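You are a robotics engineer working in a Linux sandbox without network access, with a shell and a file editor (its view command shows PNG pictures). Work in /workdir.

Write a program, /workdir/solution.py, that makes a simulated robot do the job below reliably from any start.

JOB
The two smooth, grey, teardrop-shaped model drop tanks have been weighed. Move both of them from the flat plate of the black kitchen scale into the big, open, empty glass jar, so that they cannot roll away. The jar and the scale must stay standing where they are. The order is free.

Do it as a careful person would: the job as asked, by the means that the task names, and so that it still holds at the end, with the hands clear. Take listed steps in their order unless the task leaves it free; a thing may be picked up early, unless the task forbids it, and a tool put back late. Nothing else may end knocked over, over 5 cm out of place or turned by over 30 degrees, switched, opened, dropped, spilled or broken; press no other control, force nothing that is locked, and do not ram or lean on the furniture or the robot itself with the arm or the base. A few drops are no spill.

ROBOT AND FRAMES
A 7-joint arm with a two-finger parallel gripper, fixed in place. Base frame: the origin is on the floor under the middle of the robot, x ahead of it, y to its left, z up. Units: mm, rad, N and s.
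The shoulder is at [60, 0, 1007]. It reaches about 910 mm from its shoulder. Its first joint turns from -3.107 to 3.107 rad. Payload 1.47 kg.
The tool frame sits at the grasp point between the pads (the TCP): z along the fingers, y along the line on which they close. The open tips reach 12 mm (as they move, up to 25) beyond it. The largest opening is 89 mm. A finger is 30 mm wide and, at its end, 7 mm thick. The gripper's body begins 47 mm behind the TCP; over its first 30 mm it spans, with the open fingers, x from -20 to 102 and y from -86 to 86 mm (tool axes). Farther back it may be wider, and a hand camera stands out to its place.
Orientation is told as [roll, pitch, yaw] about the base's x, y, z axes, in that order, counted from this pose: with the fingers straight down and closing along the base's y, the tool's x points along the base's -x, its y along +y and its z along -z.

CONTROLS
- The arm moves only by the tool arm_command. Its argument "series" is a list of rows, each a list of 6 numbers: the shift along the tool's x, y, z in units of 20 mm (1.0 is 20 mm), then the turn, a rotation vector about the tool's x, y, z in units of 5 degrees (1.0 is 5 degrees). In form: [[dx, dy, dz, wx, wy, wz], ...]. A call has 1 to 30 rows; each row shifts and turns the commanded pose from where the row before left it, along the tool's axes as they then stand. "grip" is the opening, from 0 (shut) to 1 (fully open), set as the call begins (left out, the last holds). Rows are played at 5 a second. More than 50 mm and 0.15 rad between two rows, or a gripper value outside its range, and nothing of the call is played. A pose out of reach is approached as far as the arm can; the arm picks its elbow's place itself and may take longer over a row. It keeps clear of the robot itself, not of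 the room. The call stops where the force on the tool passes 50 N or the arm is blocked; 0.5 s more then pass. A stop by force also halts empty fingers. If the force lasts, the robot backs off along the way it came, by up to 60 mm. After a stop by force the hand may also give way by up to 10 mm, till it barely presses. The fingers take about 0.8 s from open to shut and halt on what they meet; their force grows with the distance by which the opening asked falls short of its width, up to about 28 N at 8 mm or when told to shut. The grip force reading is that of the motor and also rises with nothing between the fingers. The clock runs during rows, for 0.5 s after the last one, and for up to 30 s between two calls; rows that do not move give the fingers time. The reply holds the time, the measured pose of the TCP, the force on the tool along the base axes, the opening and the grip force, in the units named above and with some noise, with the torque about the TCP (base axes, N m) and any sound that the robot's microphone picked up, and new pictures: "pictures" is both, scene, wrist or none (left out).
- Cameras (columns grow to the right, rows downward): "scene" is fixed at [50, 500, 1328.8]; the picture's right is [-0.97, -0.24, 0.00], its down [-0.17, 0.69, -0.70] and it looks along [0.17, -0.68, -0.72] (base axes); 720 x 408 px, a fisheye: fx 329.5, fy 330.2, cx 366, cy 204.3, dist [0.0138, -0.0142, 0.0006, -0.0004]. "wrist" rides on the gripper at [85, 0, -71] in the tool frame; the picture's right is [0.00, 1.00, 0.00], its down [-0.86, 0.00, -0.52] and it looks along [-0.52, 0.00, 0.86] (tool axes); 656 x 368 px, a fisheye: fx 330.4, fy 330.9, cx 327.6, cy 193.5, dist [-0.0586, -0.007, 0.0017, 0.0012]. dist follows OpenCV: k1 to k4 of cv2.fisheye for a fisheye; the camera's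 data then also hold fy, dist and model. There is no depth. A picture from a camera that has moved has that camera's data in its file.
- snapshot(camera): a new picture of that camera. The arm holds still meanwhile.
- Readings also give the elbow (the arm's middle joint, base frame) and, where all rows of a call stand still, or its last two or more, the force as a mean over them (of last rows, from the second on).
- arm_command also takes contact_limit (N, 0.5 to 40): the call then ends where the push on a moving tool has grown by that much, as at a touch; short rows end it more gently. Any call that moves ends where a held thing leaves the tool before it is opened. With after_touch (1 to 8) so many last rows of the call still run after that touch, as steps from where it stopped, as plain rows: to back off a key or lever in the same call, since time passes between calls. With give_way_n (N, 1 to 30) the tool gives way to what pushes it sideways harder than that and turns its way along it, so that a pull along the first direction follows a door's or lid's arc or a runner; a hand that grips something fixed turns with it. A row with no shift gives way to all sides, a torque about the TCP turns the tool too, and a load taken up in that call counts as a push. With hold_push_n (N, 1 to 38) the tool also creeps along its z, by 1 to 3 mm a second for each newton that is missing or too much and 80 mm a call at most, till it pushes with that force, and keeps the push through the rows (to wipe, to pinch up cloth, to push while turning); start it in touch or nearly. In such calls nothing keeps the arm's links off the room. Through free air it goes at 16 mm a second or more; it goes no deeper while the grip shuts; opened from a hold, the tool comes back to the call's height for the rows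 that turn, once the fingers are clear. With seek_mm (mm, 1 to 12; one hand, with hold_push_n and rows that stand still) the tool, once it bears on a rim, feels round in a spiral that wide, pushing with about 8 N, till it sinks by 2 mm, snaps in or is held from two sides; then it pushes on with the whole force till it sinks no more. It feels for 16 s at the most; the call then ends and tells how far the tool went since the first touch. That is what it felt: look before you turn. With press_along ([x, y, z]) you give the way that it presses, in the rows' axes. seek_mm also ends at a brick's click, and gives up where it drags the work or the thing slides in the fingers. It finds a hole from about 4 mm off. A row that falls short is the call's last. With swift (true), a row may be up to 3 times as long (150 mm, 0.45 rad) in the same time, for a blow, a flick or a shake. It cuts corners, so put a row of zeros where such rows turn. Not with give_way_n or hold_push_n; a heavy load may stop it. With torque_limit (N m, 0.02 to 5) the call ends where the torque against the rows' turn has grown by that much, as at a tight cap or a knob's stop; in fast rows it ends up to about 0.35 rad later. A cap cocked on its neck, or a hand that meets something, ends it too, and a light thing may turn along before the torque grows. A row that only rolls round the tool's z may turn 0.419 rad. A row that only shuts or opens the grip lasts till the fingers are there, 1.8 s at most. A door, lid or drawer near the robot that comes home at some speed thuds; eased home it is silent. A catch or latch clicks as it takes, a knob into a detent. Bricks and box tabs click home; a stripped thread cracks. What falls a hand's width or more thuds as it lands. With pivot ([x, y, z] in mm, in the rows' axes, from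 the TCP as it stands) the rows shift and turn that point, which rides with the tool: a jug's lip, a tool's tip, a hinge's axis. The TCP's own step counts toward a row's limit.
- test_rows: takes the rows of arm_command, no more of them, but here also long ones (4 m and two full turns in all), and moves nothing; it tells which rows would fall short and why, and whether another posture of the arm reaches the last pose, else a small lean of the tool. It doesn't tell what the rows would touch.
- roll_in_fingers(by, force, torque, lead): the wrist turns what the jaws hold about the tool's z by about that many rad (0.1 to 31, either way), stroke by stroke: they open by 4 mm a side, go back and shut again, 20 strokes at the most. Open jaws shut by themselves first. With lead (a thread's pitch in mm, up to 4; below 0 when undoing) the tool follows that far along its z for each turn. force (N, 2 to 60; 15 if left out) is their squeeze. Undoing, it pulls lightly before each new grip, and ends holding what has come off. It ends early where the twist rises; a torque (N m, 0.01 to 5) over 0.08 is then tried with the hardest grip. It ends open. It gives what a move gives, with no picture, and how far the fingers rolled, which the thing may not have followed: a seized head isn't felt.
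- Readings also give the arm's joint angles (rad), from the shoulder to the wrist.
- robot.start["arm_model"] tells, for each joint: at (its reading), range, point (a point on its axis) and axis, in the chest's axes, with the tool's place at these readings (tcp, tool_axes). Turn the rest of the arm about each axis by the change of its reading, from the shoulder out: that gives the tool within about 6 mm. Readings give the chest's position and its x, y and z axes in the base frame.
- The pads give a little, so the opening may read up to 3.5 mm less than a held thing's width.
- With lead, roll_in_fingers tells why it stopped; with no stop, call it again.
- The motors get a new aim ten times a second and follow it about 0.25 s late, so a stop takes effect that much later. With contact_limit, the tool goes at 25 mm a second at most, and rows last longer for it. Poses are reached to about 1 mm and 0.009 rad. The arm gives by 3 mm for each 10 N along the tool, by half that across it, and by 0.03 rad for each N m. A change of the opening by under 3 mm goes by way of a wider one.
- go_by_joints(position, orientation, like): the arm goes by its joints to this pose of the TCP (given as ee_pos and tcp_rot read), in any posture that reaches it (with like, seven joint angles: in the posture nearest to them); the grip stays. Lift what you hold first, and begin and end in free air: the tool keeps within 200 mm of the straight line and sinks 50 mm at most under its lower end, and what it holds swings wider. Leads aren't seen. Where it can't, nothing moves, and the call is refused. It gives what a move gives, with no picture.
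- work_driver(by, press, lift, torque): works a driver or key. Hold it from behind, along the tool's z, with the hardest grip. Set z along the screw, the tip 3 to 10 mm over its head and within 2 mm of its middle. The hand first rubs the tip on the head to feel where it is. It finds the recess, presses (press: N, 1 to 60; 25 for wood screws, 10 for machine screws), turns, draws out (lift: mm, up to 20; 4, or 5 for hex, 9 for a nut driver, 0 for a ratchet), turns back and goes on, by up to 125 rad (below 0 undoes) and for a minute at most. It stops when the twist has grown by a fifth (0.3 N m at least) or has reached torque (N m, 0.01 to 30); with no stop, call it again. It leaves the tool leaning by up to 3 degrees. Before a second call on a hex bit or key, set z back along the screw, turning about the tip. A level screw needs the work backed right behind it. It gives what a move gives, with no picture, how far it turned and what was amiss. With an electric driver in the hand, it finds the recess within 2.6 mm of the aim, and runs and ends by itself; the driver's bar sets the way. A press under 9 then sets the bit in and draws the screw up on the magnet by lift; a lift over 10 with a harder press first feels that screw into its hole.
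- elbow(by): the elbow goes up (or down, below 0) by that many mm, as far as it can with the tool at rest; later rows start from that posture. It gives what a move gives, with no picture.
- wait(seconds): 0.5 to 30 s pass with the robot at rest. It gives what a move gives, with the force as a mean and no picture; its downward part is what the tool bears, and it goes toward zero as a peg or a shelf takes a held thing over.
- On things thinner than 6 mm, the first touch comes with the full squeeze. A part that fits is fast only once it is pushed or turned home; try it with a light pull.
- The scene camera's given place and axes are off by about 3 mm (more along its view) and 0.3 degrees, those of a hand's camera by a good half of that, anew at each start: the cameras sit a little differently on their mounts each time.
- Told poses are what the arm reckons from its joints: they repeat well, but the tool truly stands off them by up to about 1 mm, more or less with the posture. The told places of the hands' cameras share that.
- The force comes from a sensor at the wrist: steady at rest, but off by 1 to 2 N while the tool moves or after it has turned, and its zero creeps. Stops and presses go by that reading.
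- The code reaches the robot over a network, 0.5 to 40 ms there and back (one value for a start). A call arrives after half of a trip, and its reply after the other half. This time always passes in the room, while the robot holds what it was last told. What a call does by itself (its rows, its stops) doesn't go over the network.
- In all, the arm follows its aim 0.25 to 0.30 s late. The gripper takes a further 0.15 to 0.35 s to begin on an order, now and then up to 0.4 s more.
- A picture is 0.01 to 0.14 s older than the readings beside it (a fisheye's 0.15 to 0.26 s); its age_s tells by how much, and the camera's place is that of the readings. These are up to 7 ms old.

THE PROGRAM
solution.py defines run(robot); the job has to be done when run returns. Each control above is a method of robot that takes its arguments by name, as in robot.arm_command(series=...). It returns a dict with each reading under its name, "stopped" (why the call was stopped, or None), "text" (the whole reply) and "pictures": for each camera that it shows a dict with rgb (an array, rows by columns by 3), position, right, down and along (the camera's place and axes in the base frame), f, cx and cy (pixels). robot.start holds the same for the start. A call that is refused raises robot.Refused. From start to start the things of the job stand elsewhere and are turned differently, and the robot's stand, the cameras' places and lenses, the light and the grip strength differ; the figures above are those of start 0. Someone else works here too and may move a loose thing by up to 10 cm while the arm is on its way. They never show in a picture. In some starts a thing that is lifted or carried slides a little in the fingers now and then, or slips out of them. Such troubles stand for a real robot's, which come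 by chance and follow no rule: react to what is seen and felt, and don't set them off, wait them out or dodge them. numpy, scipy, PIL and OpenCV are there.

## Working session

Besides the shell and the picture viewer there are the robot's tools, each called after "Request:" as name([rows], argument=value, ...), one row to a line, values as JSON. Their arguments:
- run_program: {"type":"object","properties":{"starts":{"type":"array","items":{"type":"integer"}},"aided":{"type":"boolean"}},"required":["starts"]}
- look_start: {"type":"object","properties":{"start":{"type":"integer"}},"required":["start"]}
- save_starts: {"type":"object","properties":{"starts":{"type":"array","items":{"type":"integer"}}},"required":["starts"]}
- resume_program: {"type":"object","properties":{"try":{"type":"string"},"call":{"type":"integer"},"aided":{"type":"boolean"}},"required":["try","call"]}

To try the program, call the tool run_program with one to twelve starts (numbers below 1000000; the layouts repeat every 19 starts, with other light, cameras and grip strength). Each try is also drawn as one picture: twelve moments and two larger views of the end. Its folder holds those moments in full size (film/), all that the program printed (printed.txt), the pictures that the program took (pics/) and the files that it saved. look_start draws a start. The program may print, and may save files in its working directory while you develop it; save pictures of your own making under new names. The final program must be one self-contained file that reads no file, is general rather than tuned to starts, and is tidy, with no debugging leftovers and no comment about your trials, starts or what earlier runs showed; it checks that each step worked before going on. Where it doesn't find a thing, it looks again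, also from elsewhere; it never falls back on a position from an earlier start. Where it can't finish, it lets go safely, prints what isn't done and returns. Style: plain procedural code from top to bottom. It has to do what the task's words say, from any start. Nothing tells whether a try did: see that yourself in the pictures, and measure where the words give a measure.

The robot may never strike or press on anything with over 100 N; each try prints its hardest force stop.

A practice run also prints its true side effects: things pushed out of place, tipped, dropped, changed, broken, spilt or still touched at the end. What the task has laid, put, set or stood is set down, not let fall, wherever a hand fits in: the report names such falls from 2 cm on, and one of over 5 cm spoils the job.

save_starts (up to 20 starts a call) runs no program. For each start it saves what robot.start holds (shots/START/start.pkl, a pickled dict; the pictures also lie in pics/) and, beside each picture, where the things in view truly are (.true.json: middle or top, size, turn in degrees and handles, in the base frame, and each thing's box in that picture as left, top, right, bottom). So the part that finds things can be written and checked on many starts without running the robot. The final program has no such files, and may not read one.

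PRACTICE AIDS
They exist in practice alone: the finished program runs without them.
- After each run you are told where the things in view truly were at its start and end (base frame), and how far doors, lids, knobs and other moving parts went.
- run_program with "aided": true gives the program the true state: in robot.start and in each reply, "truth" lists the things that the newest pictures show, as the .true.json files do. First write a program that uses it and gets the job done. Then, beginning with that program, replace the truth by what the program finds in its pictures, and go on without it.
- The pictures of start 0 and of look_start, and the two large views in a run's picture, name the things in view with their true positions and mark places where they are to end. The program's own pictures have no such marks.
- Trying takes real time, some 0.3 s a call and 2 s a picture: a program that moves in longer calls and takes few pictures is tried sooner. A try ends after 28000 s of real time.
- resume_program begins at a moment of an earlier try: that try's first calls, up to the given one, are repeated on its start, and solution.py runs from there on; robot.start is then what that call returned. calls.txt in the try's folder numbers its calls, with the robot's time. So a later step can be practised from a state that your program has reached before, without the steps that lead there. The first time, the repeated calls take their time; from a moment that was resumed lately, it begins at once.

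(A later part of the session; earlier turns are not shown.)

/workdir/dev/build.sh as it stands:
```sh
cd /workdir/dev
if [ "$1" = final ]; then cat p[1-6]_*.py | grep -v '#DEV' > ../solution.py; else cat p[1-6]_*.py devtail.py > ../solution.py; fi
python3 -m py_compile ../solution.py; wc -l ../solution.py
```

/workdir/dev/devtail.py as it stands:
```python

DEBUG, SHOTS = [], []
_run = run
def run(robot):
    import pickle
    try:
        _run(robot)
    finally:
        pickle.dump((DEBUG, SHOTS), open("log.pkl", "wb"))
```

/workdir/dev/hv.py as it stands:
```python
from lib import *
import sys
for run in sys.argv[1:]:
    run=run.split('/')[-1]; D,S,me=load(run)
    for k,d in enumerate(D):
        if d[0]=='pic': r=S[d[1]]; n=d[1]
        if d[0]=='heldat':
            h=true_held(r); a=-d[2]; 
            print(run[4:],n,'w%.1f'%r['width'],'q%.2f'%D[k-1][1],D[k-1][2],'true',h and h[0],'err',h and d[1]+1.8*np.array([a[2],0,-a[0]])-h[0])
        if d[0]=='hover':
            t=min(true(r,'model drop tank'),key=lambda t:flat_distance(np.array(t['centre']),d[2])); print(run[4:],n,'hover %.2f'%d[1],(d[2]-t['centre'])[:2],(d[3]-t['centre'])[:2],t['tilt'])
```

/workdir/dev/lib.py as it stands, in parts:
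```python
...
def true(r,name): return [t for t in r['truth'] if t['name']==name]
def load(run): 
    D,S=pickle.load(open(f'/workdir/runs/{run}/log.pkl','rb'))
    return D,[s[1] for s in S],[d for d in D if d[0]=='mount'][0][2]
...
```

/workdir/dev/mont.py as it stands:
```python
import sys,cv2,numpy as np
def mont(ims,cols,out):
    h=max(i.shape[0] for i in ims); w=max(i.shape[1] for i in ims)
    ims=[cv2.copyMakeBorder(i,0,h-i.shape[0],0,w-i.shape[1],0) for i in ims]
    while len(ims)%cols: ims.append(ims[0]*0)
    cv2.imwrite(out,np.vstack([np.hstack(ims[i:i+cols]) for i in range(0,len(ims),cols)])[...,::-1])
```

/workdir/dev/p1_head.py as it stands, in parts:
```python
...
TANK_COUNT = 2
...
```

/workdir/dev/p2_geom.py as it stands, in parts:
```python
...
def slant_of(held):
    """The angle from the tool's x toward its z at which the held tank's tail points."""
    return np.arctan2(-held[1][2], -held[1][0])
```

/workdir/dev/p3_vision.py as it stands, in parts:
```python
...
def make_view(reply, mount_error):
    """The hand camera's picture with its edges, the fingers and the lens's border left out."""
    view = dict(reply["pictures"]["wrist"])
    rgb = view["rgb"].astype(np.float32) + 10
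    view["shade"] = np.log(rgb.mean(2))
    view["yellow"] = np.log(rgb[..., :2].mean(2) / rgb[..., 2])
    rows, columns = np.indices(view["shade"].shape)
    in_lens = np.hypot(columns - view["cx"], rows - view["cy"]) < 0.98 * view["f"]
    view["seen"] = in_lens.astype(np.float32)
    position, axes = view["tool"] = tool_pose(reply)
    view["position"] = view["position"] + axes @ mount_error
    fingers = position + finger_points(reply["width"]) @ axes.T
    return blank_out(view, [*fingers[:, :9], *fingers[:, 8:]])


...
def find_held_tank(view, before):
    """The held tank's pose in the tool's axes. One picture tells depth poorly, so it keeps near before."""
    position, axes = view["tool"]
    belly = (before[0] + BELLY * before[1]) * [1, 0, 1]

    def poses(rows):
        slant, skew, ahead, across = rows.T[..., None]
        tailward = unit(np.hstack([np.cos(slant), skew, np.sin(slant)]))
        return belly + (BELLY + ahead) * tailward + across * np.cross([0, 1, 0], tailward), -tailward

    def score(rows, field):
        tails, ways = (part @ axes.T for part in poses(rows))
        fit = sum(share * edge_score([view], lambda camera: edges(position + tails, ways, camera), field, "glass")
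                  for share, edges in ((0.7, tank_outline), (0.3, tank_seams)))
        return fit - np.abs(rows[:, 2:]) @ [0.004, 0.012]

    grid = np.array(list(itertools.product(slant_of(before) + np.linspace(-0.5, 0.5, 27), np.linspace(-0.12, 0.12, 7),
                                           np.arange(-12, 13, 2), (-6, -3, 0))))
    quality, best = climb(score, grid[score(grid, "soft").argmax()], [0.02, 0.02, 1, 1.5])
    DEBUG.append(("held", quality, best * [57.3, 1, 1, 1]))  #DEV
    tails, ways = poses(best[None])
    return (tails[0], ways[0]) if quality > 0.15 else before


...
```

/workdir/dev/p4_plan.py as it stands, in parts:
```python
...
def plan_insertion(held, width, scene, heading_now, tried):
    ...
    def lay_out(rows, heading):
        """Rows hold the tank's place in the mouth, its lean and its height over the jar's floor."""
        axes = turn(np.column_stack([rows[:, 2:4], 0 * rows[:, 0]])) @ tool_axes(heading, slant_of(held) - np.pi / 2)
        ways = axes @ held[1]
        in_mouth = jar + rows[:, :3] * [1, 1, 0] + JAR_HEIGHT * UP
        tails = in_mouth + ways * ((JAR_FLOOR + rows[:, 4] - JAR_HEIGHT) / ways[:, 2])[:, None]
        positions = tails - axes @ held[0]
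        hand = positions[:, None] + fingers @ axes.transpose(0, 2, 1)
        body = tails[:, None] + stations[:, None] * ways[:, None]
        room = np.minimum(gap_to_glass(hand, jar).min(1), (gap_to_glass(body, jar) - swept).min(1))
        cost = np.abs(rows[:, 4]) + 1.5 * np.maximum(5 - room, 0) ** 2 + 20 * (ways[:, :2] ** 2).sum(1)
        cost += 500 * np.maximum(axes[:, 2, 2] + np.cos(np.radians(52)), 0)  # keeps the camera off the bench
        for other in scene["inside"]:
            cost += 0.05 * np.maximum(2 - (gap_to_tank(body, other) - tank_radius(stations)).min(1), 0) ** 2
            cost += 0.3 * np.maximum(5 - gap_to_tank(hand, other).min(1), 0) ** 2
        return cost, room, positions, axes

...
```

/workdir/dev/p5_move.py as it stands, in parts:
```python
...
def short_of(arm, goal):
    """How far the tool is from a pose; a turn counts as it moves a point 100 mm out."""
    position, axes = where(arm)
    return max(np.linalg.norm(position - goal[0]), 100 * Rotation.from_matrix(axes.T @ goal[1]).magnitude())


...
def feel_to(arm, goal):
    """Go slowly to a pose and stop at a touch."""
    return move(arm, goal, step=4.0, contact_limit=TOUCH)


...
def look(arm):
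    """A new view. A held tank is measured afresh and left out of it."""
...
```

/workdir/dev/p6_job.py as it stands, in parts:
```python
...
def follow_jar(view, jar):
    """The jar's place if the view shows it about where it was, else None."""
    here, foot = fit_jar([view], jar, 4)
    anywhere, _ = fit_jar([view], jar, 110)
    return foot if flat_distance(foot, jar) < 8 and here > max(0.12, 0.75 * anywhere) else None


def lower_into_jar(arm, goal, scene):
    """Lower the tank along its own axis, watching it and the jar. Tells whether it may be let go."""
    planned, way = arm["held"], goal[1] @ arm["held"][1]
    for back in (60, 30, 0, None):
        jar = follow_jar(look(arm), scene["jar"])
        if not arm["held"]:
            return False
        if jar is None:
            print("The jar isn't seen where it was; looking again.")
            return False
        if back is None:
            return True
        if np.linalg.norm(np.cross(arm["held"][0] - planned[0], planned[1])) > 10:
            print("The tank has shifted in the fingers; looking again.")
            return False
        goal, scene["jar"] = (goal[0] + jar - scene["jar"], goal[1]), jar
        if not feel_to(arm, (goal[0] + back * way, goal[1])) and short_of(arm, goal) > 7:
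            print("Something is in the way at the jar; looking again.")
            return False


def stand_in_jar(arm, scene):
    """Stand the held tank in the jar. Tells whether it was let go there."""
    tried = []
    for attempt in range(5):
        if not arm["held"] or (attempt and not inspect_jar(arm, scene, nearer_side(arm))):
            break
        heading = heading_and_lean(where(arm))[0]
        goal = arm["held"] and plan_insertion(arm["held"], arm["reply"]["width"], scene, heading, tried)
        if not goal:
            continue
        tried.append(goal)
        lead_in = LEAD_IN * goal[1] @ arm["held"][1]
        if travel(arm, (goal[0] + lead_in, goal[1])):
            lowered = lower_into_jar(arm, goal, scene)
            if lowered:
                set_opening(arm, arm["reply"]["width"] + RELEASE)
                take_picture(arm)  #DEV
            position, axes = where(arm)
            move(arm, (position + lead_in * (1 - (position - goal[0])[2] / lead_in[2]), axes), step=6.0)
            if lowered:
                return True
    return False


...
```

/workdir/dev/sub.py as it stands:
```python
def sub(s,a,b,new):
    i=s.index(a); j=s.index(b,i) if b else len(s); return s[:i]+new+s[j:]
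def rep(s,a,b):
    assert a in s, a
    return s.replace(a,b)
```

```bash
cd /workdir/dev; cat > pics.py <<'E'
from lib import *
import sys
ims=[]
for a in sys.argv[1:]:
    run,ii=a.split(':'); D,S,me=load(run)
    for i in map(int,ii.split(',')):
        im=(255*(S[i]['pictures']['wrist']['rgb']/255.)**0.75).astype(np.uint8); cv2.putText(im,f'{run} {i}',(5,15),0,.5,(255,255,0)); ims.append(im)
mont(ims,3,'o.png')
E
python3 pics.py 009_start9:5,6,8,9,10,11,-4,-3,-7
```

```text
(no output)
```

View /workdir/dev/o.png

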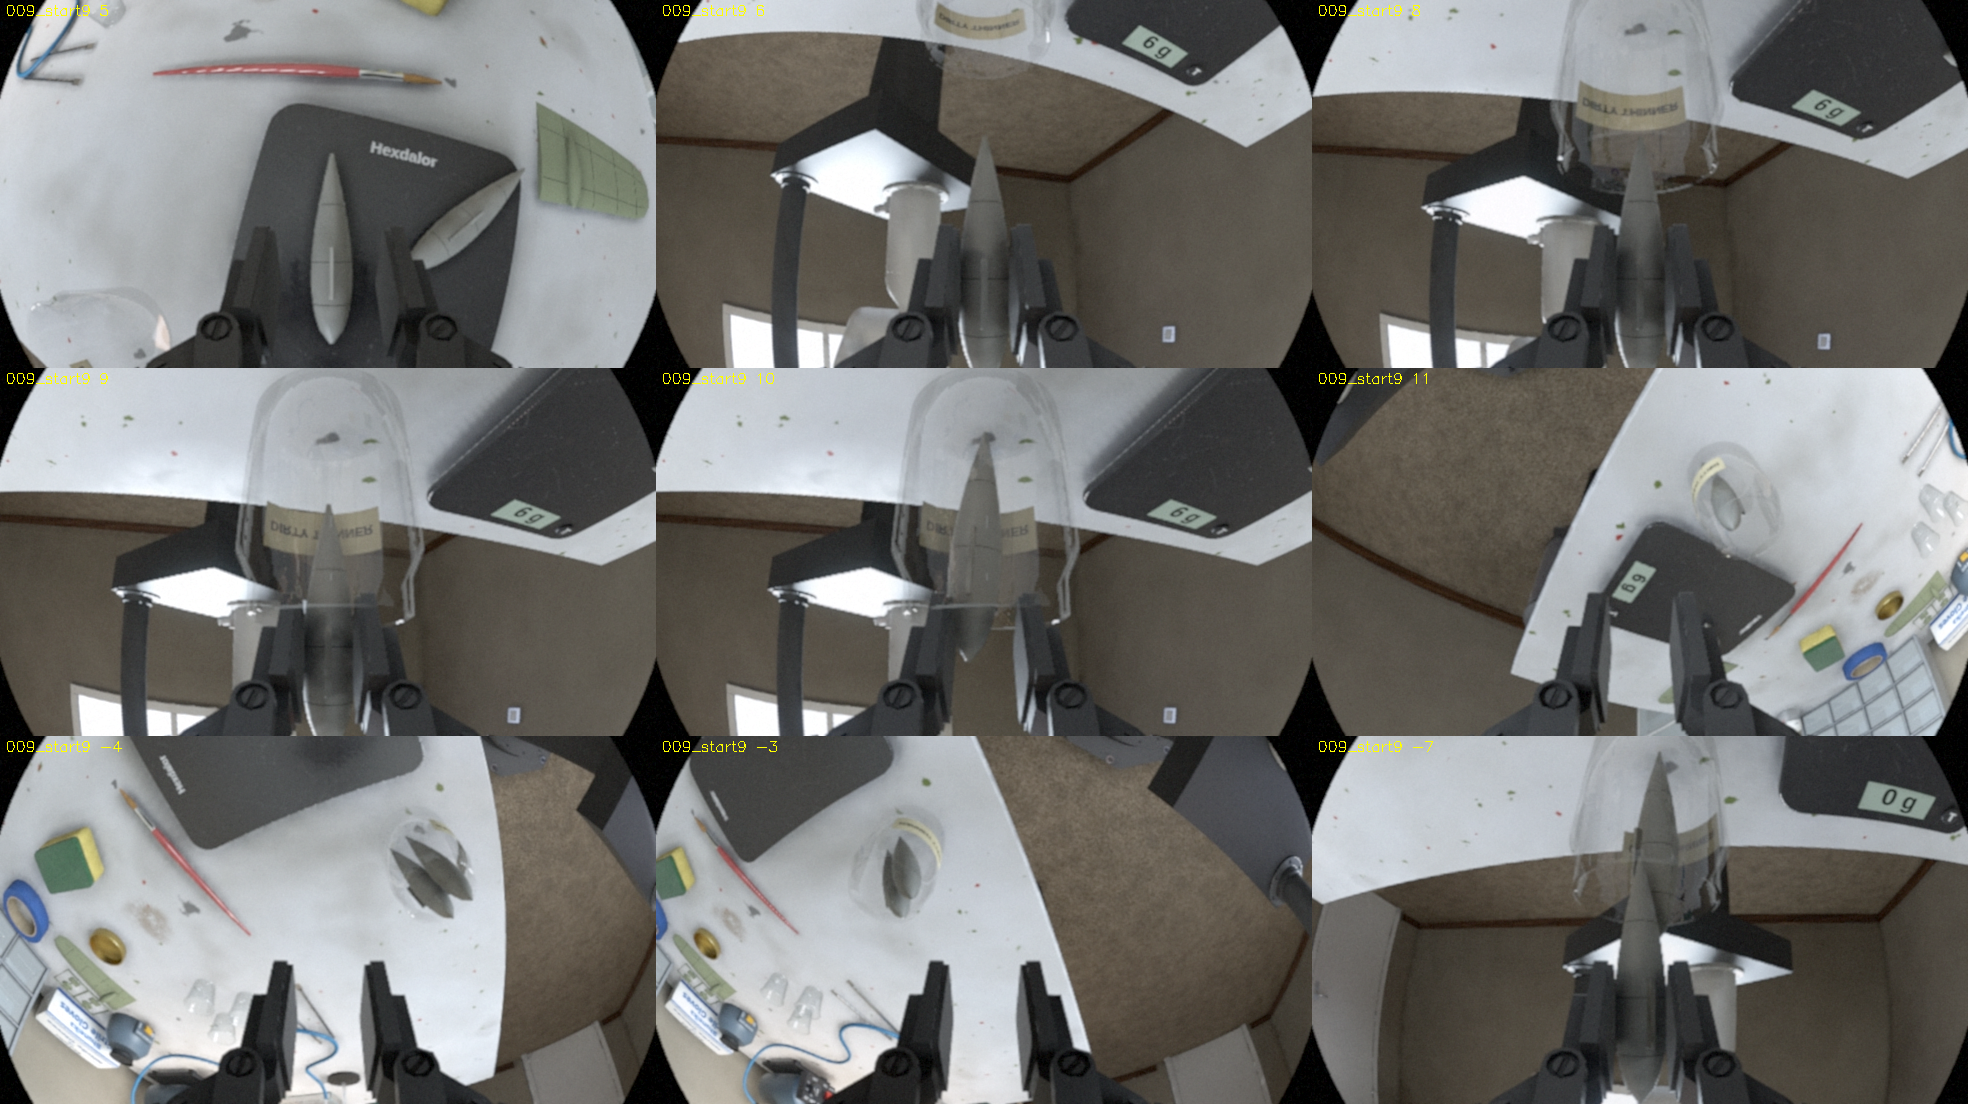

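```bash
cd /workdir/dev; python3 - <<'E'
from sub import *
s=open('p3_vision.py').read()
s=rep(s,'''        slant, skew, ahead, across = rows.T[..., None]
''','''        swing, skew, ahead, across = rows.T[..., None]
        slant = slant_of(before) + swing
''')
s=rep(s,'np.abs(rows[:, 2:]) @ [0.004, 0.012]','np.abs(rows) @ [0.4, 0, 0.003, 0.015]')
s=rep(s,'slant_of(before) + np.linspace(-0.5, 0.5, 27)','np.linspace(-0.5, 0.5, 27)')
open('p3_vision.py','w').write(s)
s=open('p4_plan.py').read()
s=rep(s,'for other in scene["inside"]:','for other in scene["inside"][:TANK_COUNT - 1]:')
open('p4_plan.py','w').write(s)
s=open('p6_job.py').read()
s=sub(s,'    for back in (60, 30, 0, None):','def stand_in_jar','''    for back in (62, 30, 0):
        if not feel_to(arm, (goal[0] + back * way, goal[1])) and short_of(arm, goal) > 6:
            print("The tank didn't get down into the jar; looking again.")
            return False
        jar = follow_jar(look(arm), scene["jar"])
        if jar is None:
            print("The jar isn't seen where it was; looking again.")
            return False
        if not arm["held"] or (back and np.linalg.norm(np.cross(arm["held"][0] - planned[0], planned[1])) > 10):
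            print("The tank isn't held as it was; looking again.")
            return False
        goal, scene["jar"] = (goal[0] + jar - scene["jar"], goal[1]), jar
    return True


''')
open('p6_job.py','w').write(s)
E
sh build.sh
cat > jv.py <<'E'
from lib import *
import sys
for run in sys.argv[1:]:
    run=run.split('/')[-1]; D,S,me=load(run); o=[]
    for k,d in enumerate(D):
        if d[0]=='pic': r=S[d[1]]; n=d[1]
        if d[0]=='jar' and D[k-1][0]=='jar':
            j=true(r,'waste jar'); e=D[k-1]
            o.append('%d:%.0f/%.0f/%.0f e%.1f%s'%(n,100*e[1],100*d[1],100*d[2],np.linalg.norm(e[3]-j[0]['centre'][:2]) if j else -1,' TILT%s'%j[0]['tilt'] if j and j[0].get('tilt',0)>0 else ''))
    print(run[4:],' | '.join(o))
E
python3 jv.py ../runs/009*
```

```text
1051 ../solution.py
start3 6:34/34/17 e2.2 | 7:34/34/20 e0.8 | 8:42/42/24 e1.0 | 9:57/57/35 e1.0 | 19:33/33/22 e1.7 | 20:31/31/18 e1.5 | 21:36/36/21 e1.0 | 22:44/44/31 e1.1
start4 9:27/27/16 e2.3 | 10:36/36/19 e1.6 | 11:32/37/25 e2.3 | 12:47/47/31 e2.8 | 22:34/34/20 e1.2 | 23:34/34/26 e1.5 | 24:40/40/21 e2.8 | 25:40/42/22 e1.5
start5 9:23/23/14 e1.5 | 10:34/34/15 e1.0 | 11:40/40/22 e0.9 | 12:54/54/26 e1.2 | 22:33/33/17 e1.8 | 23:33/33/17 e0.8 | 24:36/36/22 e0.5 | 25:51/51/27 e0.8
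start6 6:18/18/14 e2.3 | 9:39/39/16 e1.7 | 10:24/24/23 e0.9 | 11:32/32/23 e1.1 | 12:51/51/22 e0.4 | 22:20/20/16 e4.6 | 23:32/32/20 e0.9 | 24:33/33/27 e3.5 | 25:44/44/22 e3.0
start9 6:42/42/20 e0.7 | 7:32/32/28 e1.7 | 8:31/31/24 e2.8 | 9:37/37/29 e0.5 | 16:26/27/26 e1.8 | 17:25/33/28 e2.5 | 18:25/25/23 e0.2 | 19:35/36/30 e0.9
```

Request:
run_program(starts=[11,12,13,14,15,16,17,18], aided=true)

```text
start 11: the program ran to its end; ended at 142 s after 68 calls; force stops 0; side effects: none; picture: runs/010_start11/film.png
truly, at the start (base frame, mm): model drop tank middle [625.0, 384.0, 769.0], turned 23.0 degrees; waste jar middle [337.0, 436.0, 786.0], turned 155.0 degrees; model drop tank middle [622.0, 227.0, 769.0], turned 16.0 degrees; kitchen scale tare button middle [593.0, 205.0, 759.0], slid to -0.0 (shut 0.0, open 2.0)
truly, at the end (base frame, mm): model drop tank middle [343.0, 436.0, 792.0], turned -176.0 degrees; waste jar middle [336.0, 436.0, 786.0], turned 155.0 degrees; model drop tank middle [324.0, 427.0, 791.0], turned 152.0 degrees; kitchen scale tare button middle [593.0, 205.0, 759.0], slid to -0.0 (shut 0.0, open 2.0); kitchen scale middle [615.0, 304.0, 749.0], turned -45.0 degrees; art brush middle [650.0, 467.0, 745.0], turned -37.0 degrees; left model wing middle [850.0, 257.0, 747.0], turned -45.0 degrees; sponge middle [813.0, 502.0, 756.0]; spare mixing cup middle [601.0, 658.0, 759.0], turned 35.0 degrees; spare mixing cup middle [537.0, 658.0, 759.0], turned -5.0 degrees
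truly, parts that move: kitchen scale tare button slides from 0 (shut) to 2 (open) mm: -0 at the start, -0 to -0 on the way, -0 at the end; airbrush trigger slides from 0 (shut) to 4 (open) mm: -0 at the start, -0 to -0 on the way, -0 at the end
Both tanks stand in the jar.

start 12: the program ran to its end; ended at 212 s after 104 calls; force stops 0; side effects: none; picture: runs/010_start12/film.png
truly, at the start (base frame, mm): model drop tank middle [604.0, 312.0, 769.0], turned -33.0 degrees; waste jar middle [385.0, 392.0, 786.0], turned -172.0 degrees; model drop tank middle [531.0, 234.0, 769.0], turned -159.0 degrees; kitchen scale tare button middle [523.0, 204.0, 759.0], slid to -0.0 (shut 0.0, open 2.0); kitchen scale middle [544.0, 304.0, 749.0], turned -45.0 degrees
truly, at the end (base frame, mm): model drop tank middle [383.0, 396.0, 789.0], turned 160.0 degrees; waste jar middle [385.0, 392.0, 786.0], turned -172.0 degrees; model drop tank middle [367.0, 388.0, 793.0], turned -111.0 degrees; kitchen scale tare button middle [523.0, 204.0, 759.0], slid to -0.0 (shut 0.0, open 2.0); kitchen scale middle [544.0, 304.0, 749.0], turned -45.0 degrees; art brush middle [580.0, 467.0, 745.0], turned -37.0 degrees; left model wing middle [780.0, 256.0, 747.0], turned -45.0 degrees; sponge middle [742.0, 502.0, 756.0]; spare mixing cup middle [530.0, 658.0, 759.0], turned 35.0 degrees; spare mixing cup middle [467.0, 658.0, 759.0], turned -5.0 degrees
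truly, parts that move: kitchen scale tare button slides from 0 (shut) to 2 (open) mm: -0 at the start, -0 to -0 on the way, -0 at the end; airbrush trigger slides from 0 (shut) to 4 (open) mm: -0 at the start, -0 to -0 on the way, -0 at the end
Both tanks stand in the jar.

start 13: the program ran to its end; ended at 140 s after 68 calls; force stops 0; side effects: none; picture: runs/010_start13/film.png
truly, at the start (base frame, mm): model drop tank middle [585.0, 341.0, 769.0], turned -48.0 degrees; waste jar middle [372.0, 415.0, 786.0], turned -53.0 degrees; model drop tank middle [566.0, 253.0, 769.0], turned 43.0 degrees; kitchen scale tare button middle [522.0, 205.0, 759.0], slid to -0.0 (shut 0.0, open 2.0); kitchen scale middle [544.0, 304.0, 749.0], turned -45.0 degrees; art brush middle [580.0, 467.0, 745.0], turned -37.0 degrees; left model wing middle [779.0, 257.0, 747.0], turned -45.0 degrees
truly, at the end (base frame, mm): model drop tank middle [363.0, 403.0, 791.0], turned 156.0 degrees; waste jar middle [372.0, 415.0, 786.0], turned -53.0 degrees; model drop tank middle [378.0, 414.0, 787.0], turned -89.0 degrees; kitchen scale tare button middle [522.0, 205.0, 759.0], slid to -0.0 (shut 0.0, open 2.0); kitchen scale middle [544.0, 304.0, 749.0], turned -45.0 degrees; art brush middle [580.0, 467.0, 745.0], turned -37.0 degrees; left model wing middle [779.0, 257.0, 747.0], turned -45.0 degrees; sponge middle [742.0, 502.0, 756.0]; spare mixing cup middle [530.0, 658.0, 759.0], turned 35.0 degrees; spare mixing cup middle [466.0, 658.0, 759.0], turned -5.0 degrees
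truly, parts that move: kitchen scale tare button slides from 0 (shut) to 2 (open) mm: -0 at the start, -0 to -0 on the way, -0 at the end; airbrush trigger slides from 0 (shut) to 4 (open) mm: -0 at the start, -0 to -0 on the way, -0 at the end
Both tanks stand in the jar.

start 14: the program ran to its end; ended at 142 s after 69 calls; force stops 0; side effects: none; picture: runs/010_start14/film.png
truly, at the start (base frame, mm): model drop tank middle [528.0, 428.0, 769.0], turned 97.0 degrees; waste jar middle [281.0, 672.0, 786.0], turned -148.0 degrees; model drop tank middle [580.0, 368.0, 769.0], turned 45.0 degrees
truly, at the end (base frame, mm): model drop tank middle [296.0, 676.0, 793.0], turned -13.0 degrees; waste jar middle [281.0, 672.0, 786.0], turned -148.0 degrees; model drop tank middle [275.0, 674.0, 792.0], turned -13.0 degrees; kitchen scale tare button middle [522.0, 275.0, 759.0], slid to -0.0 (shut 0.0, open 2.0); kitchen scale middle [544.0, 375.0, 749.0], turned -45.0 degrees; art brush middle [580.0, 538.0, 745.0], turned -37.0 degrees; left model wing middle [779.0, 327.0, 747.0], turned -45.0 degrees; sponge middle [742.0, 573.0, 756.0]; spare mixing cup middle [530.0, 729.0, 759.0], turned 35.0 degrees
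truly, parts that move: kitchen scale tare button slides from 0 (shut) to 2 (open) mm: -0 at the start, -0 to -0 on the way, -0 at the end; pressure knob turns from 0 (shut) to 240 (open) degrees: 120 at the start, 120 to 120 on the way, 120 at the end; shaker switch turns from -14 (shut) to 14 (open) degrees: -14 at the start, -14 to -14 on the way, -14 at the end; airbrush trigger slides from 0 (shut) to 4 (open) mm: -0 at the start, -0 to -0 on the way, -0 at the end
Both tanks stand in the jar.

start 15: the program ran to its end; ended at 180 s after 86 calls; force stops 0; side effects: none; picture: runs/010_start15/film.png
truly, at the start (base frame, mm): model drop tank middle [553.0, 393.0, 769.0], turned -118.0 degrees; waste jar middle [326.0, 581.0, 786.0], turned -107.0 degrees; model drop tank middle [578.0, 270.0, 769.0], turned -109.0 degrees; kitchen scale tare button middle [558.0, 240.0, 759.0], slid to -0.0 (shut 0.0, open 2.0); kitchen scale middle [580.0, 340.0, 749.0], turned -45.0 degrees
truly, at the end (base frame, mm): model drop tank middle [330.0, 592.0, 789.0], turned 144.0 degrees; waste jar middle [326.0, 582.0, 786.0], turned -107.0 degrees; model drop tank middle [323.0, 573.0, 793.0], turned 82.0 degrees; kitchen scale tare button middle [558.0, 240.0, 759.0], slid to -0.0 (shut 0.0, open 2.0); kitchen scale middle [580.0, 340.0, 749.0], turned -45.0 degrees; art brush middle [615.0, 502.0, 745.0], turned -37.0 degrees; left model wing middle [815.0, 292.0, 747.0], turned -45.0 degrees; sponge middle [778.0, 538.0, 756.0]; spare mixing cup middle [565.0, 693.0, 759.0], turned 35.0 degrees; spare mixing cup middle [502.0, 693.0, 759.0], turned -5.0 degrees
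truly, parts that move: kitchen scale tare button slides from 0 (shut) to 2 (open) mm: -0 at the start, -0 to -0 on the way, -0 at the end; shaker switch turns from -14 (shut) to 14 (open) degrees: -14 at the start, -14 to -14 on the way, -14 at the end; airbrush trigger slides from 0 (shut) to 4 (open) mm: -0 at the start, -0 to -0 on the way, -0 at the end
Both tanks stand in the jar.

start 16: the program ran to its end; ended at 144 s after 68 calls; force stops 0; side effects: none; picture: runs/010_start16/film.png
truly, at the start (base frame, mm): model drop tank middle [541.0, 367.0, 769.0], turned 158.0 degrees; waste jar middle [381.0, 535.0, 786.0], turned -52.0 degrees; model drop tank middle [481.0, 297.0, 769.0], turned 131.0 degrees; kitchen scale tare button middle [522.0, 205.0, 759.0], slid to -0.0 (shut 0.0, open 2.0); kitchen scale middle [544.0, 304.0, 749.0], turned -45.0 degrees; art brush middle [580.0, 467.0, 745.0], turned -37.0 degrees
truly, at the end (base frame, mm): model drop tank middle [390.0, 526.0, 793.0], turned -35.0 degrees; waste jar middle [381.0, 535.0, 786.0], turned -52.0 degrees; model drop tank middle [376.0, 541.0, 792.0], turned -30.0 degrees; kitchen scale tare button middle [522.0, 205.0, 759.0], slid to -0.0 (shut 0.0, open 2.0); kitchen scale middle [544.0, 304.0, 749.0], turned -45.0 degrees; art brush middle [580.0, 467.0, 745.0], turned -37.0 degrees; left model wing middle [779.0, 257.0, 747.0], turned -45.0 degrees; sponge middle [742.0, 502.0, 756.0]; spare mixing cup middle [530.0, 658.0, 759.0], turned 35.0 degrees; spare mixing cup middle [466.0, 658.0, 759.0], turned -5.0 degrees
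truly, parts that move: kitchen scale tare button slides from 0 (shut) to 2 (open) mm: -0 at the start, -0 to -0 on the way, -0 at the end; airbrush trigger slides from 0 (shut) to 4 (open) mm: -0 at the start, -0 to -0 on the way, -0 at the end; pressure knob turns from 0 (shut) to 240 (open) degrees: 120 at the start, 120 to 120 on the way, 120 at the end; shaker switch turns from -14 (shut) to 14 (open) degrees: -14 at the start, -14 to -14 on the way, -14 at the end
Both tanks stand in the jar.

start 17: the program ran to its end; ended at 141 s after 68 calls; force stops 0; side effects: none; picture: runs/010_start17/film.png
truly, at the start (base frame, mm): model drop tank middle [588.0, 300.0, 769.0], turned 136.0 degrees; waste jar middle [394.0, 343.0, 786.0], turned -130.0 degrees; model drop tank middle [663.0, 362.0, 769.0], turned 113.0 degrees
truly, at the end (base frame, mm): model drop tank middle [403.0, 332.0, 794.0], turned -63.0 degrees; waste jar middle [394.0, 343.0, 786.0], turned -130.0 degrees; model drop tank middle [390.0, 349.0, 792.0], turned -48.0 degrees; kitchen scale tare button middle [558.0, 240.0, 759.0], slid to -0.0 (shut 0.0, open 2.0); kitchen scale middle [580.0, 340.0, 749.0], turned -45.0 degrees; art brush middle [615.0, 502.0, 745.0], turned -37.0 degrees; left model wing middle [815.0, 292.0, 747.0], turned -45.0 degrees; sponge middle [778.0, 538.0, 756.0]; spare mixing cup middle [565.0, 693.0, 759.0], turned 35.0 degrees; spare mixing cup middle [502.0, 693.0, 759.0], turned -5.0 degrees
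truly, parts that move: kitchen scale tare button slides from 0 (shut) to 2 (open) mm: -0 at the start, -0 to -0 on the way, -0 at the end
Both tanks stand in the jar.

start 18: the program ran to its end; ended at 188 s after 87 calls; force stops 0; side effects: none; picture: runs/010_start18/film.png
truly, at the start (base frame, mm): model drop tank middle [633.0, 372.0, 769.0], turned -112.0 degrees; waste jar middle [300.0, 488.0, 786.0], turned -143.0 degrees; model drop tank middle [662.0, 267.0, 769.0], turned 54.0 degrees; kitchen scale tare button middle [593.0, 205.0, 759.0], slid to -0.0 (shut 0.0, open 2.0)
truly, at the end (base frame, mm): model drop tank middle [304.0, 474.0, 790.0], turned 6.0 degrees; waste jar middle [300.0, 488.0, 786.0], turned -143.0 degrees; model drop tank middle [296.0, 495.0, 792.0], turned -63.0 degrees; kitchen scale tare button middle [593.0, 205.0, 759.0], slid to -0.0 (shut 0.0, open 2.0); kitchen scale middle [615.0, 304.0, 749.0], turned -45.0 degrees; art brush middle [650.0, 467.0, 745.0], turned -37.0 degrees; left model wing middle [850.0, 257.0, 747.0], turned -45.0 degrees; sponge middle [813.0, 502.0, 756.0]; spare mixing cup middle [601.0, 658.0, 759.0], turned 35.0 degrees; spare mixing cup middle [537.0, 658.0, 759.0], turned -5.0 degrees
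truly, parts that move: kitchen scale tare button slides from 0 (shut) to 2 (open) mm: -0 at the start, -0 to -0 on the way, -0 at the end; airbrush trigger slides from 0 (shut) to 4 (open) mm: -0 at the start, -0 to -0 on the way, -0 at the end
Both tanks stand in the jar.
```

```bash
cd /workdir/dev; python3 ev.py ../runs/010*; python3 jv.py ../runs/010*; python3 hv.py ../runs/010* | awk '/hover/ || NR%4==0' | cut -c1-120 | head -50
```

```text
010_start11 
   p4 JAR42/38 in2[52 24 11] 
   p13 JAR42/38 in2[29 29 11]
010_start12 
   p4 JAR42/38 SLIDE8[-3. -0. -2.] in1[26 10 8] 
   p13 TURN12/38 
   p16 TURN12/38 
   p19 JAR42/38 in2[37 23 16]
010_start13 
   p4 JAR42/38 in1[30 7] 
   p13 JAR42/38 in2[36 25]
010_start14 
   p4 JAR42/38 in1[36 11 11] 
   p13 JAR42/38 in2[29 18 12]
010_start15 
   p4 JAR30/38 in1[41 7 7] 
   p13 TURN0/38 
   p16 JAR42/38 in2[34 25 10]
010_start16 
   p4 JAR42/38 in2[38 15 12] 
   p13 JAR30/38 in2[28 27 8]
010_start17 
   p4 JAR42/38 in1[32 14 11] 
   p13 JAR42/38 in2[24 19 14]
010_start18 
   p4 JAR42/38 in1[42 11 10] 
   p13 TURN0/38 
   p16 JAR42/38 in2[26 18 10]
start11 6:34/34/29 e3.9 | 7:27/27/27 e5.1 | 8:46/46/37 e1.1 | 15:29/29/28 e5.0 | 16:36/36/30 e1.0 | 17:46/46/27 e1.4
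start12 6:34/34/19 e2.0 | 7:43/43/17 e1.1 | 8:57/57/23 e0.7 | 21:34/34/23 e0.4 | 22:36/36/21 e0.9 | 23:48/48/22 e0.4
start13 6:38/38/20 e0.7 | 7:31/31/19 e1.5 | 8:44/44/25 e2.5 | 15:36/36/19 e1.2 | 16:31/31/20 e0.9 | 17:41/41/26 e1.5
start14 6:43/43/24 e2.8 | 7:47/47/26 e1.4 | 8:53/53/28 e1.3 | 15:37/37/20 e0.6 | 16:47/47/20 e1.4 | 17:50/50/23 e1.4
start15 6:35/35/15 e2.6 | 7:33/33/26 e4.3 | 8:49/49/26 e3.7 | 18:39/39/17 e1.8 | 19:30/30/20 e3.6 | 20:35/35/22 e4.1
start16 6:36/36/15 e1.2 | 7:46/46/21 e0.3 | 8:55/55/23 e0.3 | 15:25/28/25 e1.0 | 16:23/23/23 e3.5 | 17:44/44/22 e0.7
start17 6:23/23/17 e4.0 | 7:38/38/23 e0.9 | 8:53/53/24 e1.1 | 15:17/19/17 e1.1 | 16:40/40/19 e0.7 | 17:47/47/21 e1.2
start18 6:28/28/27 e0.4 | 7:50/50/29 e1.1 | 8:58/58/31 e1.0 | 18:22/23/22 e0.7 | 19:45/45/21 e0.3 | 20:62/62/25 e1.1
start11 5 hover 0.51 [-0.1 -1.6] [-0.9 -1.1] 1
start11 8 w19.2 q0.30 [0.  0.  2.2 1.6] true [ 2.1  0.3 26.4] err [ 0.5 -0.2  1.5]
start11 14 hover 0.57 [-0.  -1.8] [0.7 0. ] 18
start11 17 w18.9 q0.19 [ 0.  -0.1  0.   0. ] true [-2.4  0.2 21.2] err [-0.8 -2.3 -0.3]
start12 5 hover 0.23 [-2.1  0.8] [-1.4  0.6] 1
start12 8 w19.1 q0.47 [ 0.   0.  -3.5  0. ] true [-1.9 -0.1 25.3] err [-0.7  0.2 -1.7]
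start12 14 hover 0.32 [-1.  -0.1] [1.5 0.4] 1
start12 17 hover 0.46 [-0.8 -0.6] [-0.3 -0.1] 18
start12 20 hover 0.47 [-1.7  1.2] [-2.2  0.9] 18
start12 21 w20.0 q0.45 [-1.1  0.  -0.4  0. ] true [ 2.6  0.8 26.6] err [ 0.7 -0.6 -0.3]
start13 5 hover 0.53 [-0.3  0.9] [-0.1  1.9] 1
start13 6 w19.2 q0.35 [ 0.8  0.  -4.6  1.7] true [-1.4 -0.5 24. ] err [ 2.1  0.5 -1.4]
start13 14 hover 0.65 [-0.1  0.8] [-0.1  0.1] 18
start13 15 w20.5 q0.43 [ 0.3 -0.   2.9  2.7] true [ 3.8 -0.1 28.3] err [ 2.9  0.  -2.3]
start14 5 hover 0.58 [-0.9  0.6] [-0.7  1. ] 1
start14 6 w19.2 q0.40 [ 0.  -0.   0.4  1.3] true [ 1.1 -0.8 27.1] err [ 3.2  0.3 -1. ]
start14 14 hover 0.60 [-0.4 -0.6] [-0.6 -0.2] 18
start14 15 w20.4 q0.35 [ 0.  -0.   0.4 -0.7] true [ 0.4 -1.3 29.4] err [ 1.5  1.  -1. ]
start15 5 hover 0.40 [-1.  -0.8] [-1.7 -0.2] 1
start15 6 w19.2 q0.37 [ 0.7 -0.  -0.8  1. ] true [ 3.8 -0.2 23.6] err [ 0.4  0.1 -1. ]
start15 14 hover 0.65 [-1.8 -0.5] [-2.   0.8] 18
start15 17 hover 0.66 [-0.4 -0.1] [-0.7 -0.1] 18
start16 5 hover 0.40 [-1.   0.5] [-0.4 -0.4] 1
start16 14 hover 0.62 [0.3 0.4] [-0.7  0.4] 18
start17 5 hover 0.33 [-2.5  2.6] [-1.7  0. ] 1
start17 14 hover 0.48 [-2.1  0.9] [-2.8  1.1] 18
start18 5 hover 0.55 [-0.1  0.6] [-0.9 -0.4] 1
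start18 14 hover 0.71 [ 0.1 -0.4] [-0.4 -0.9] 18
start18 17 hover 0.65 [-1.1 -0.2] [-0.6 -0.7] 18
start18 20 w19.5 q0.33 [1.5 0.  0.  0.8] true [ 2.4  0.5 27.7] err [ 2.8 -0.2 -1.3]
```

```bash
cd /workdir; ls dev; cat dev/build.sh; wc -l dev/p*.py; cat dev/p1_head.py dev/p2*.py
```

```text
base.py
build.sh
c13.pkl
cal.pkl
cam.py
devtail.py
ev.py
hv.py
jv.py
lib.py
log.py
m1.py
m2.py
mont.py
o.png
old_tail
p1_head.py
p2_geom.py
p3_vision.py
p4_plan.py
p5_move.py
p6_job.py
pics.py
show.py
sub.py
t1.py
t10.py
t11.py
t12.py
t13.py
t14.py
t15.py
t16.py
t17.py
t2.py
t3.py
t4.py
t5.py
t6.py
t7.py
t8.py
t9.py
x1.py
cd /workdir/dev
if [ "$1" = final ]; then cat p[1-6]_*.py | grep -v '#DEV' > ../solution.py; else cat p[1-6]_*.py devtail.py > ../solution.py; fi
python3 -m py_compile ../solution.py; wc -l ../solution.py
   49 dev/p1_head.py
  109 dev/p2_geom.py
  387 dev/p3_vision.py
  147 dev/p4_plan.py
  118 dev/p5_move.py
  232 dev/p6_job.py
    8 dev/pics.py
 1050 total
"""Move the two model drop tanks from the kitchen scale into the glass jar.

A tank is longer than the jar is wide, and its smooth ends slip out of a pinch.
So it is taken by its belly with the fingers slanted toward its tail, swung
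upright, lowered tail first into the jar as far as the fingers fit, and let go.
A tank that can't be taken that way is first turned round on the scale. All things
are found by fitting their outlines to the edges in the hand camera's pictures.
Lengths are in mm, in the base frame unless said otherwise.
"""
import itertools

import cv2
import numpy as np
from scipy.ndimage import gaussian_filter, map_coordinates
from scipy.spatial.transform import Rotation

UP = np.array([0.0, 0.0, 1.0])
TOOL_DOWN = np.diag([-1.0, 1.0, -1.0])
SHOULDER = np.array([60.0, 0.0, 1007.0])

BENCH_Z = 740.0
PLATE_Z = BENCH_Z + 18.0
PLATE_HALF = np.array([85.0, 110.0])
DISPLAY_AT = np.array([0.0, -86.0, 0.0])  # in the scale's own axes
BUTTON_AT = np.array([55.0, -86.0, 0.0])

JAR_HEIGHT = 92.0
JAR_FLOOR = 4.0
JAR_RADIUS = 34.0
MOUTH_RADIUS = 26.5  # inside
WALL_RADIUS = 31.0  # inside

# A tank's pose is (tip of its tail, unit axis toward its nose).
TANK_LENGTH = 102.5
TANK_RADIUS = 9.7  # on which it lies
TANK_STATIONS = np.array([0, 10, 22, 34, 46, 56, 66, 75, 82, 89, 94, 98, 102.5])
TANK_RADII = np.array([0.5, 2.8, 5.4, 7.6, 9.2, 10.1, 10.35, 10.1, 9.5, 8.1, 6.5, 4.6, 0.5])
BELLY = 66.0  # the station where it is thickest
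TANK_COUNT = 2

FULL_OPENING = 89.0
GRIP_OPENING = 15.5  # a moderate squeeze on the belly
RELEASE = 4.5  # how far the fingers open in the jar's mouth
LEAD_IN = 90.0  # the straight way into the jar
LONGEST_DROP = 42.0  # to the jar's floor, which the fingers can't reach
REACH = 628.0  # from the shoulder to the wrist joint, the elbow still a little bent
WIDEST_HEADING = np.radians(152)  # the hand's turn from facing outward that its last joint allows
TRAVEL_Z = BENCH_Z + 190.0
TOUCH = 3.0  # N


# ---------------------------------------------------------------- geometry

def unit(v):
    return v / np.maximum(np.linalg.norm(v, axis=-1, keepdims=True), 1e-9)


def level(angle):
    """Level unit vector(s) at this bearing."""
    angle = np.asarray(angle, float)
    return np.stack([np.cos(angle), np.sin(angle), 0 * angle], -1)


def bearing(v):
    return np.arctan2(v[..., 1], v[..., 0])


def wrap(angle):
    return (angle + np.pi) % (2 * np.pi) - np.pi


def turn(rotation_vector):
    return Rotation.from_rotvec(rotation_vector).as_matrix()


def flat_distance(a, b):
    return np.linalg.norm((a - b)[..., :2], axis=-1)


def disc(radius, step):
    """Level grid of points within a radius of the origin."""
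    line = step * np.arange(-(radius // step), radius // step + 1)
    points = np.stack(np.meshgrid(line, line, 0.0), -1).reshape(-1, 3)
    return points[np.linalg.norm(points, axis=1) <= radius]


def tank_radius(station):
    return np.interp(station, TANK_STATIONS, TANK_RADII)


def tank_middle(tank):
    return tank[0] + TANK_LENGTH / 2 * tank[1]


def gap_to_tank(points, tank):
    tail, axis = tank
    station = np.clip((points - tail) @ axis, 0, TANK_LENGTH)
    nearest = tail + station[..., None] * axis
    return np.linalg.norm(points - nearest, axis=-1) - tank_radius(station)


def gap_between_tanks(one, other):
    points = one[0][..., None, :] + TANK_STATIONS[:, None] * one[1][..., None, :]
    return (gap_to_tank(points, other) - TANK_RADII).min(-1)


def gap_to_glass(points, jar):
    """The room that points in or over the jar have."""
    heights = points[..., 2] - jar[2]
    inward = np.interp(heights, [70, 80], [WALL_RADIUS, MOUTH_RADIUS]) - flat_distance(points, jar)
    above = heights - JAR_HEIGHT
    return np.where((inward > 0) & (above > 0), np.hypot(inward, above), np.maximum(inward, above))


def beyond_plate(points, scale):
    """How far points lie outside the plate, seen from above (below 0: over it)."""
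    middle, axes = scale
    return (np.abs(((points - middle) @ axes)[..., :2]) - PLATE_HALF).max(-1)


def fingertip_z(width):
    """How far the tips stand beyond the TCP: the fingers swing on 55 mm links."""
    return np.sqrt(55.0 ** 2 - (width / 2 - 9) ** 2) - 30


def finger_points(width):
    """Points on the fingers in the tool's axes: (finger, cross-section, point, 3)."""
    sections = []
    for side in (-1, 1):
        for back in (0, 4, 8, 12, 16, 20, 25, 30, 36, 40, 50, 70):
            thick = np.interp(back, [0, 36, 40, 50, 70], [7, 8, 17, 26, 42])
            sections.append([[x, side * (width / 2 + y), fingertip_z(width) - back]
                             for x in np.linspace(-15, 15, 5) for y in (0, thick)])
    return np.array(sections).reshape(2, -1, 10, 3)


def tool_pose(reply):
    axes = Rotation.from_euler("xyz", reply["tcp_rot"]).as_matrix() @ TOOL_DOWN
    return np.array(reply["ee_pos"], float), axes


def tool_axes(heading, tilt):
    """The camera's side of the hand faces the heading; tilt swings the fingers that way too."""
    return turn(heading * UP) @ turn([0, -tilt, 0]) @ np.diag([1.0, -1.0, -1.0])


def raised(pose, by):
    return pose[0] + by * UP, pose[1]


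def carried(held, pose):
    """Where a tank, given in the tool's axes, is at this pose of the tool."""
    return pose[0] + pose[1] @ held[0], pose[1] @ held[1]


def slant_of(held):
    """The angle from the tool's x toward its z at which the held tank's tail points."""
    return np.arctan2(-held[1][2], -held[1][0])
```

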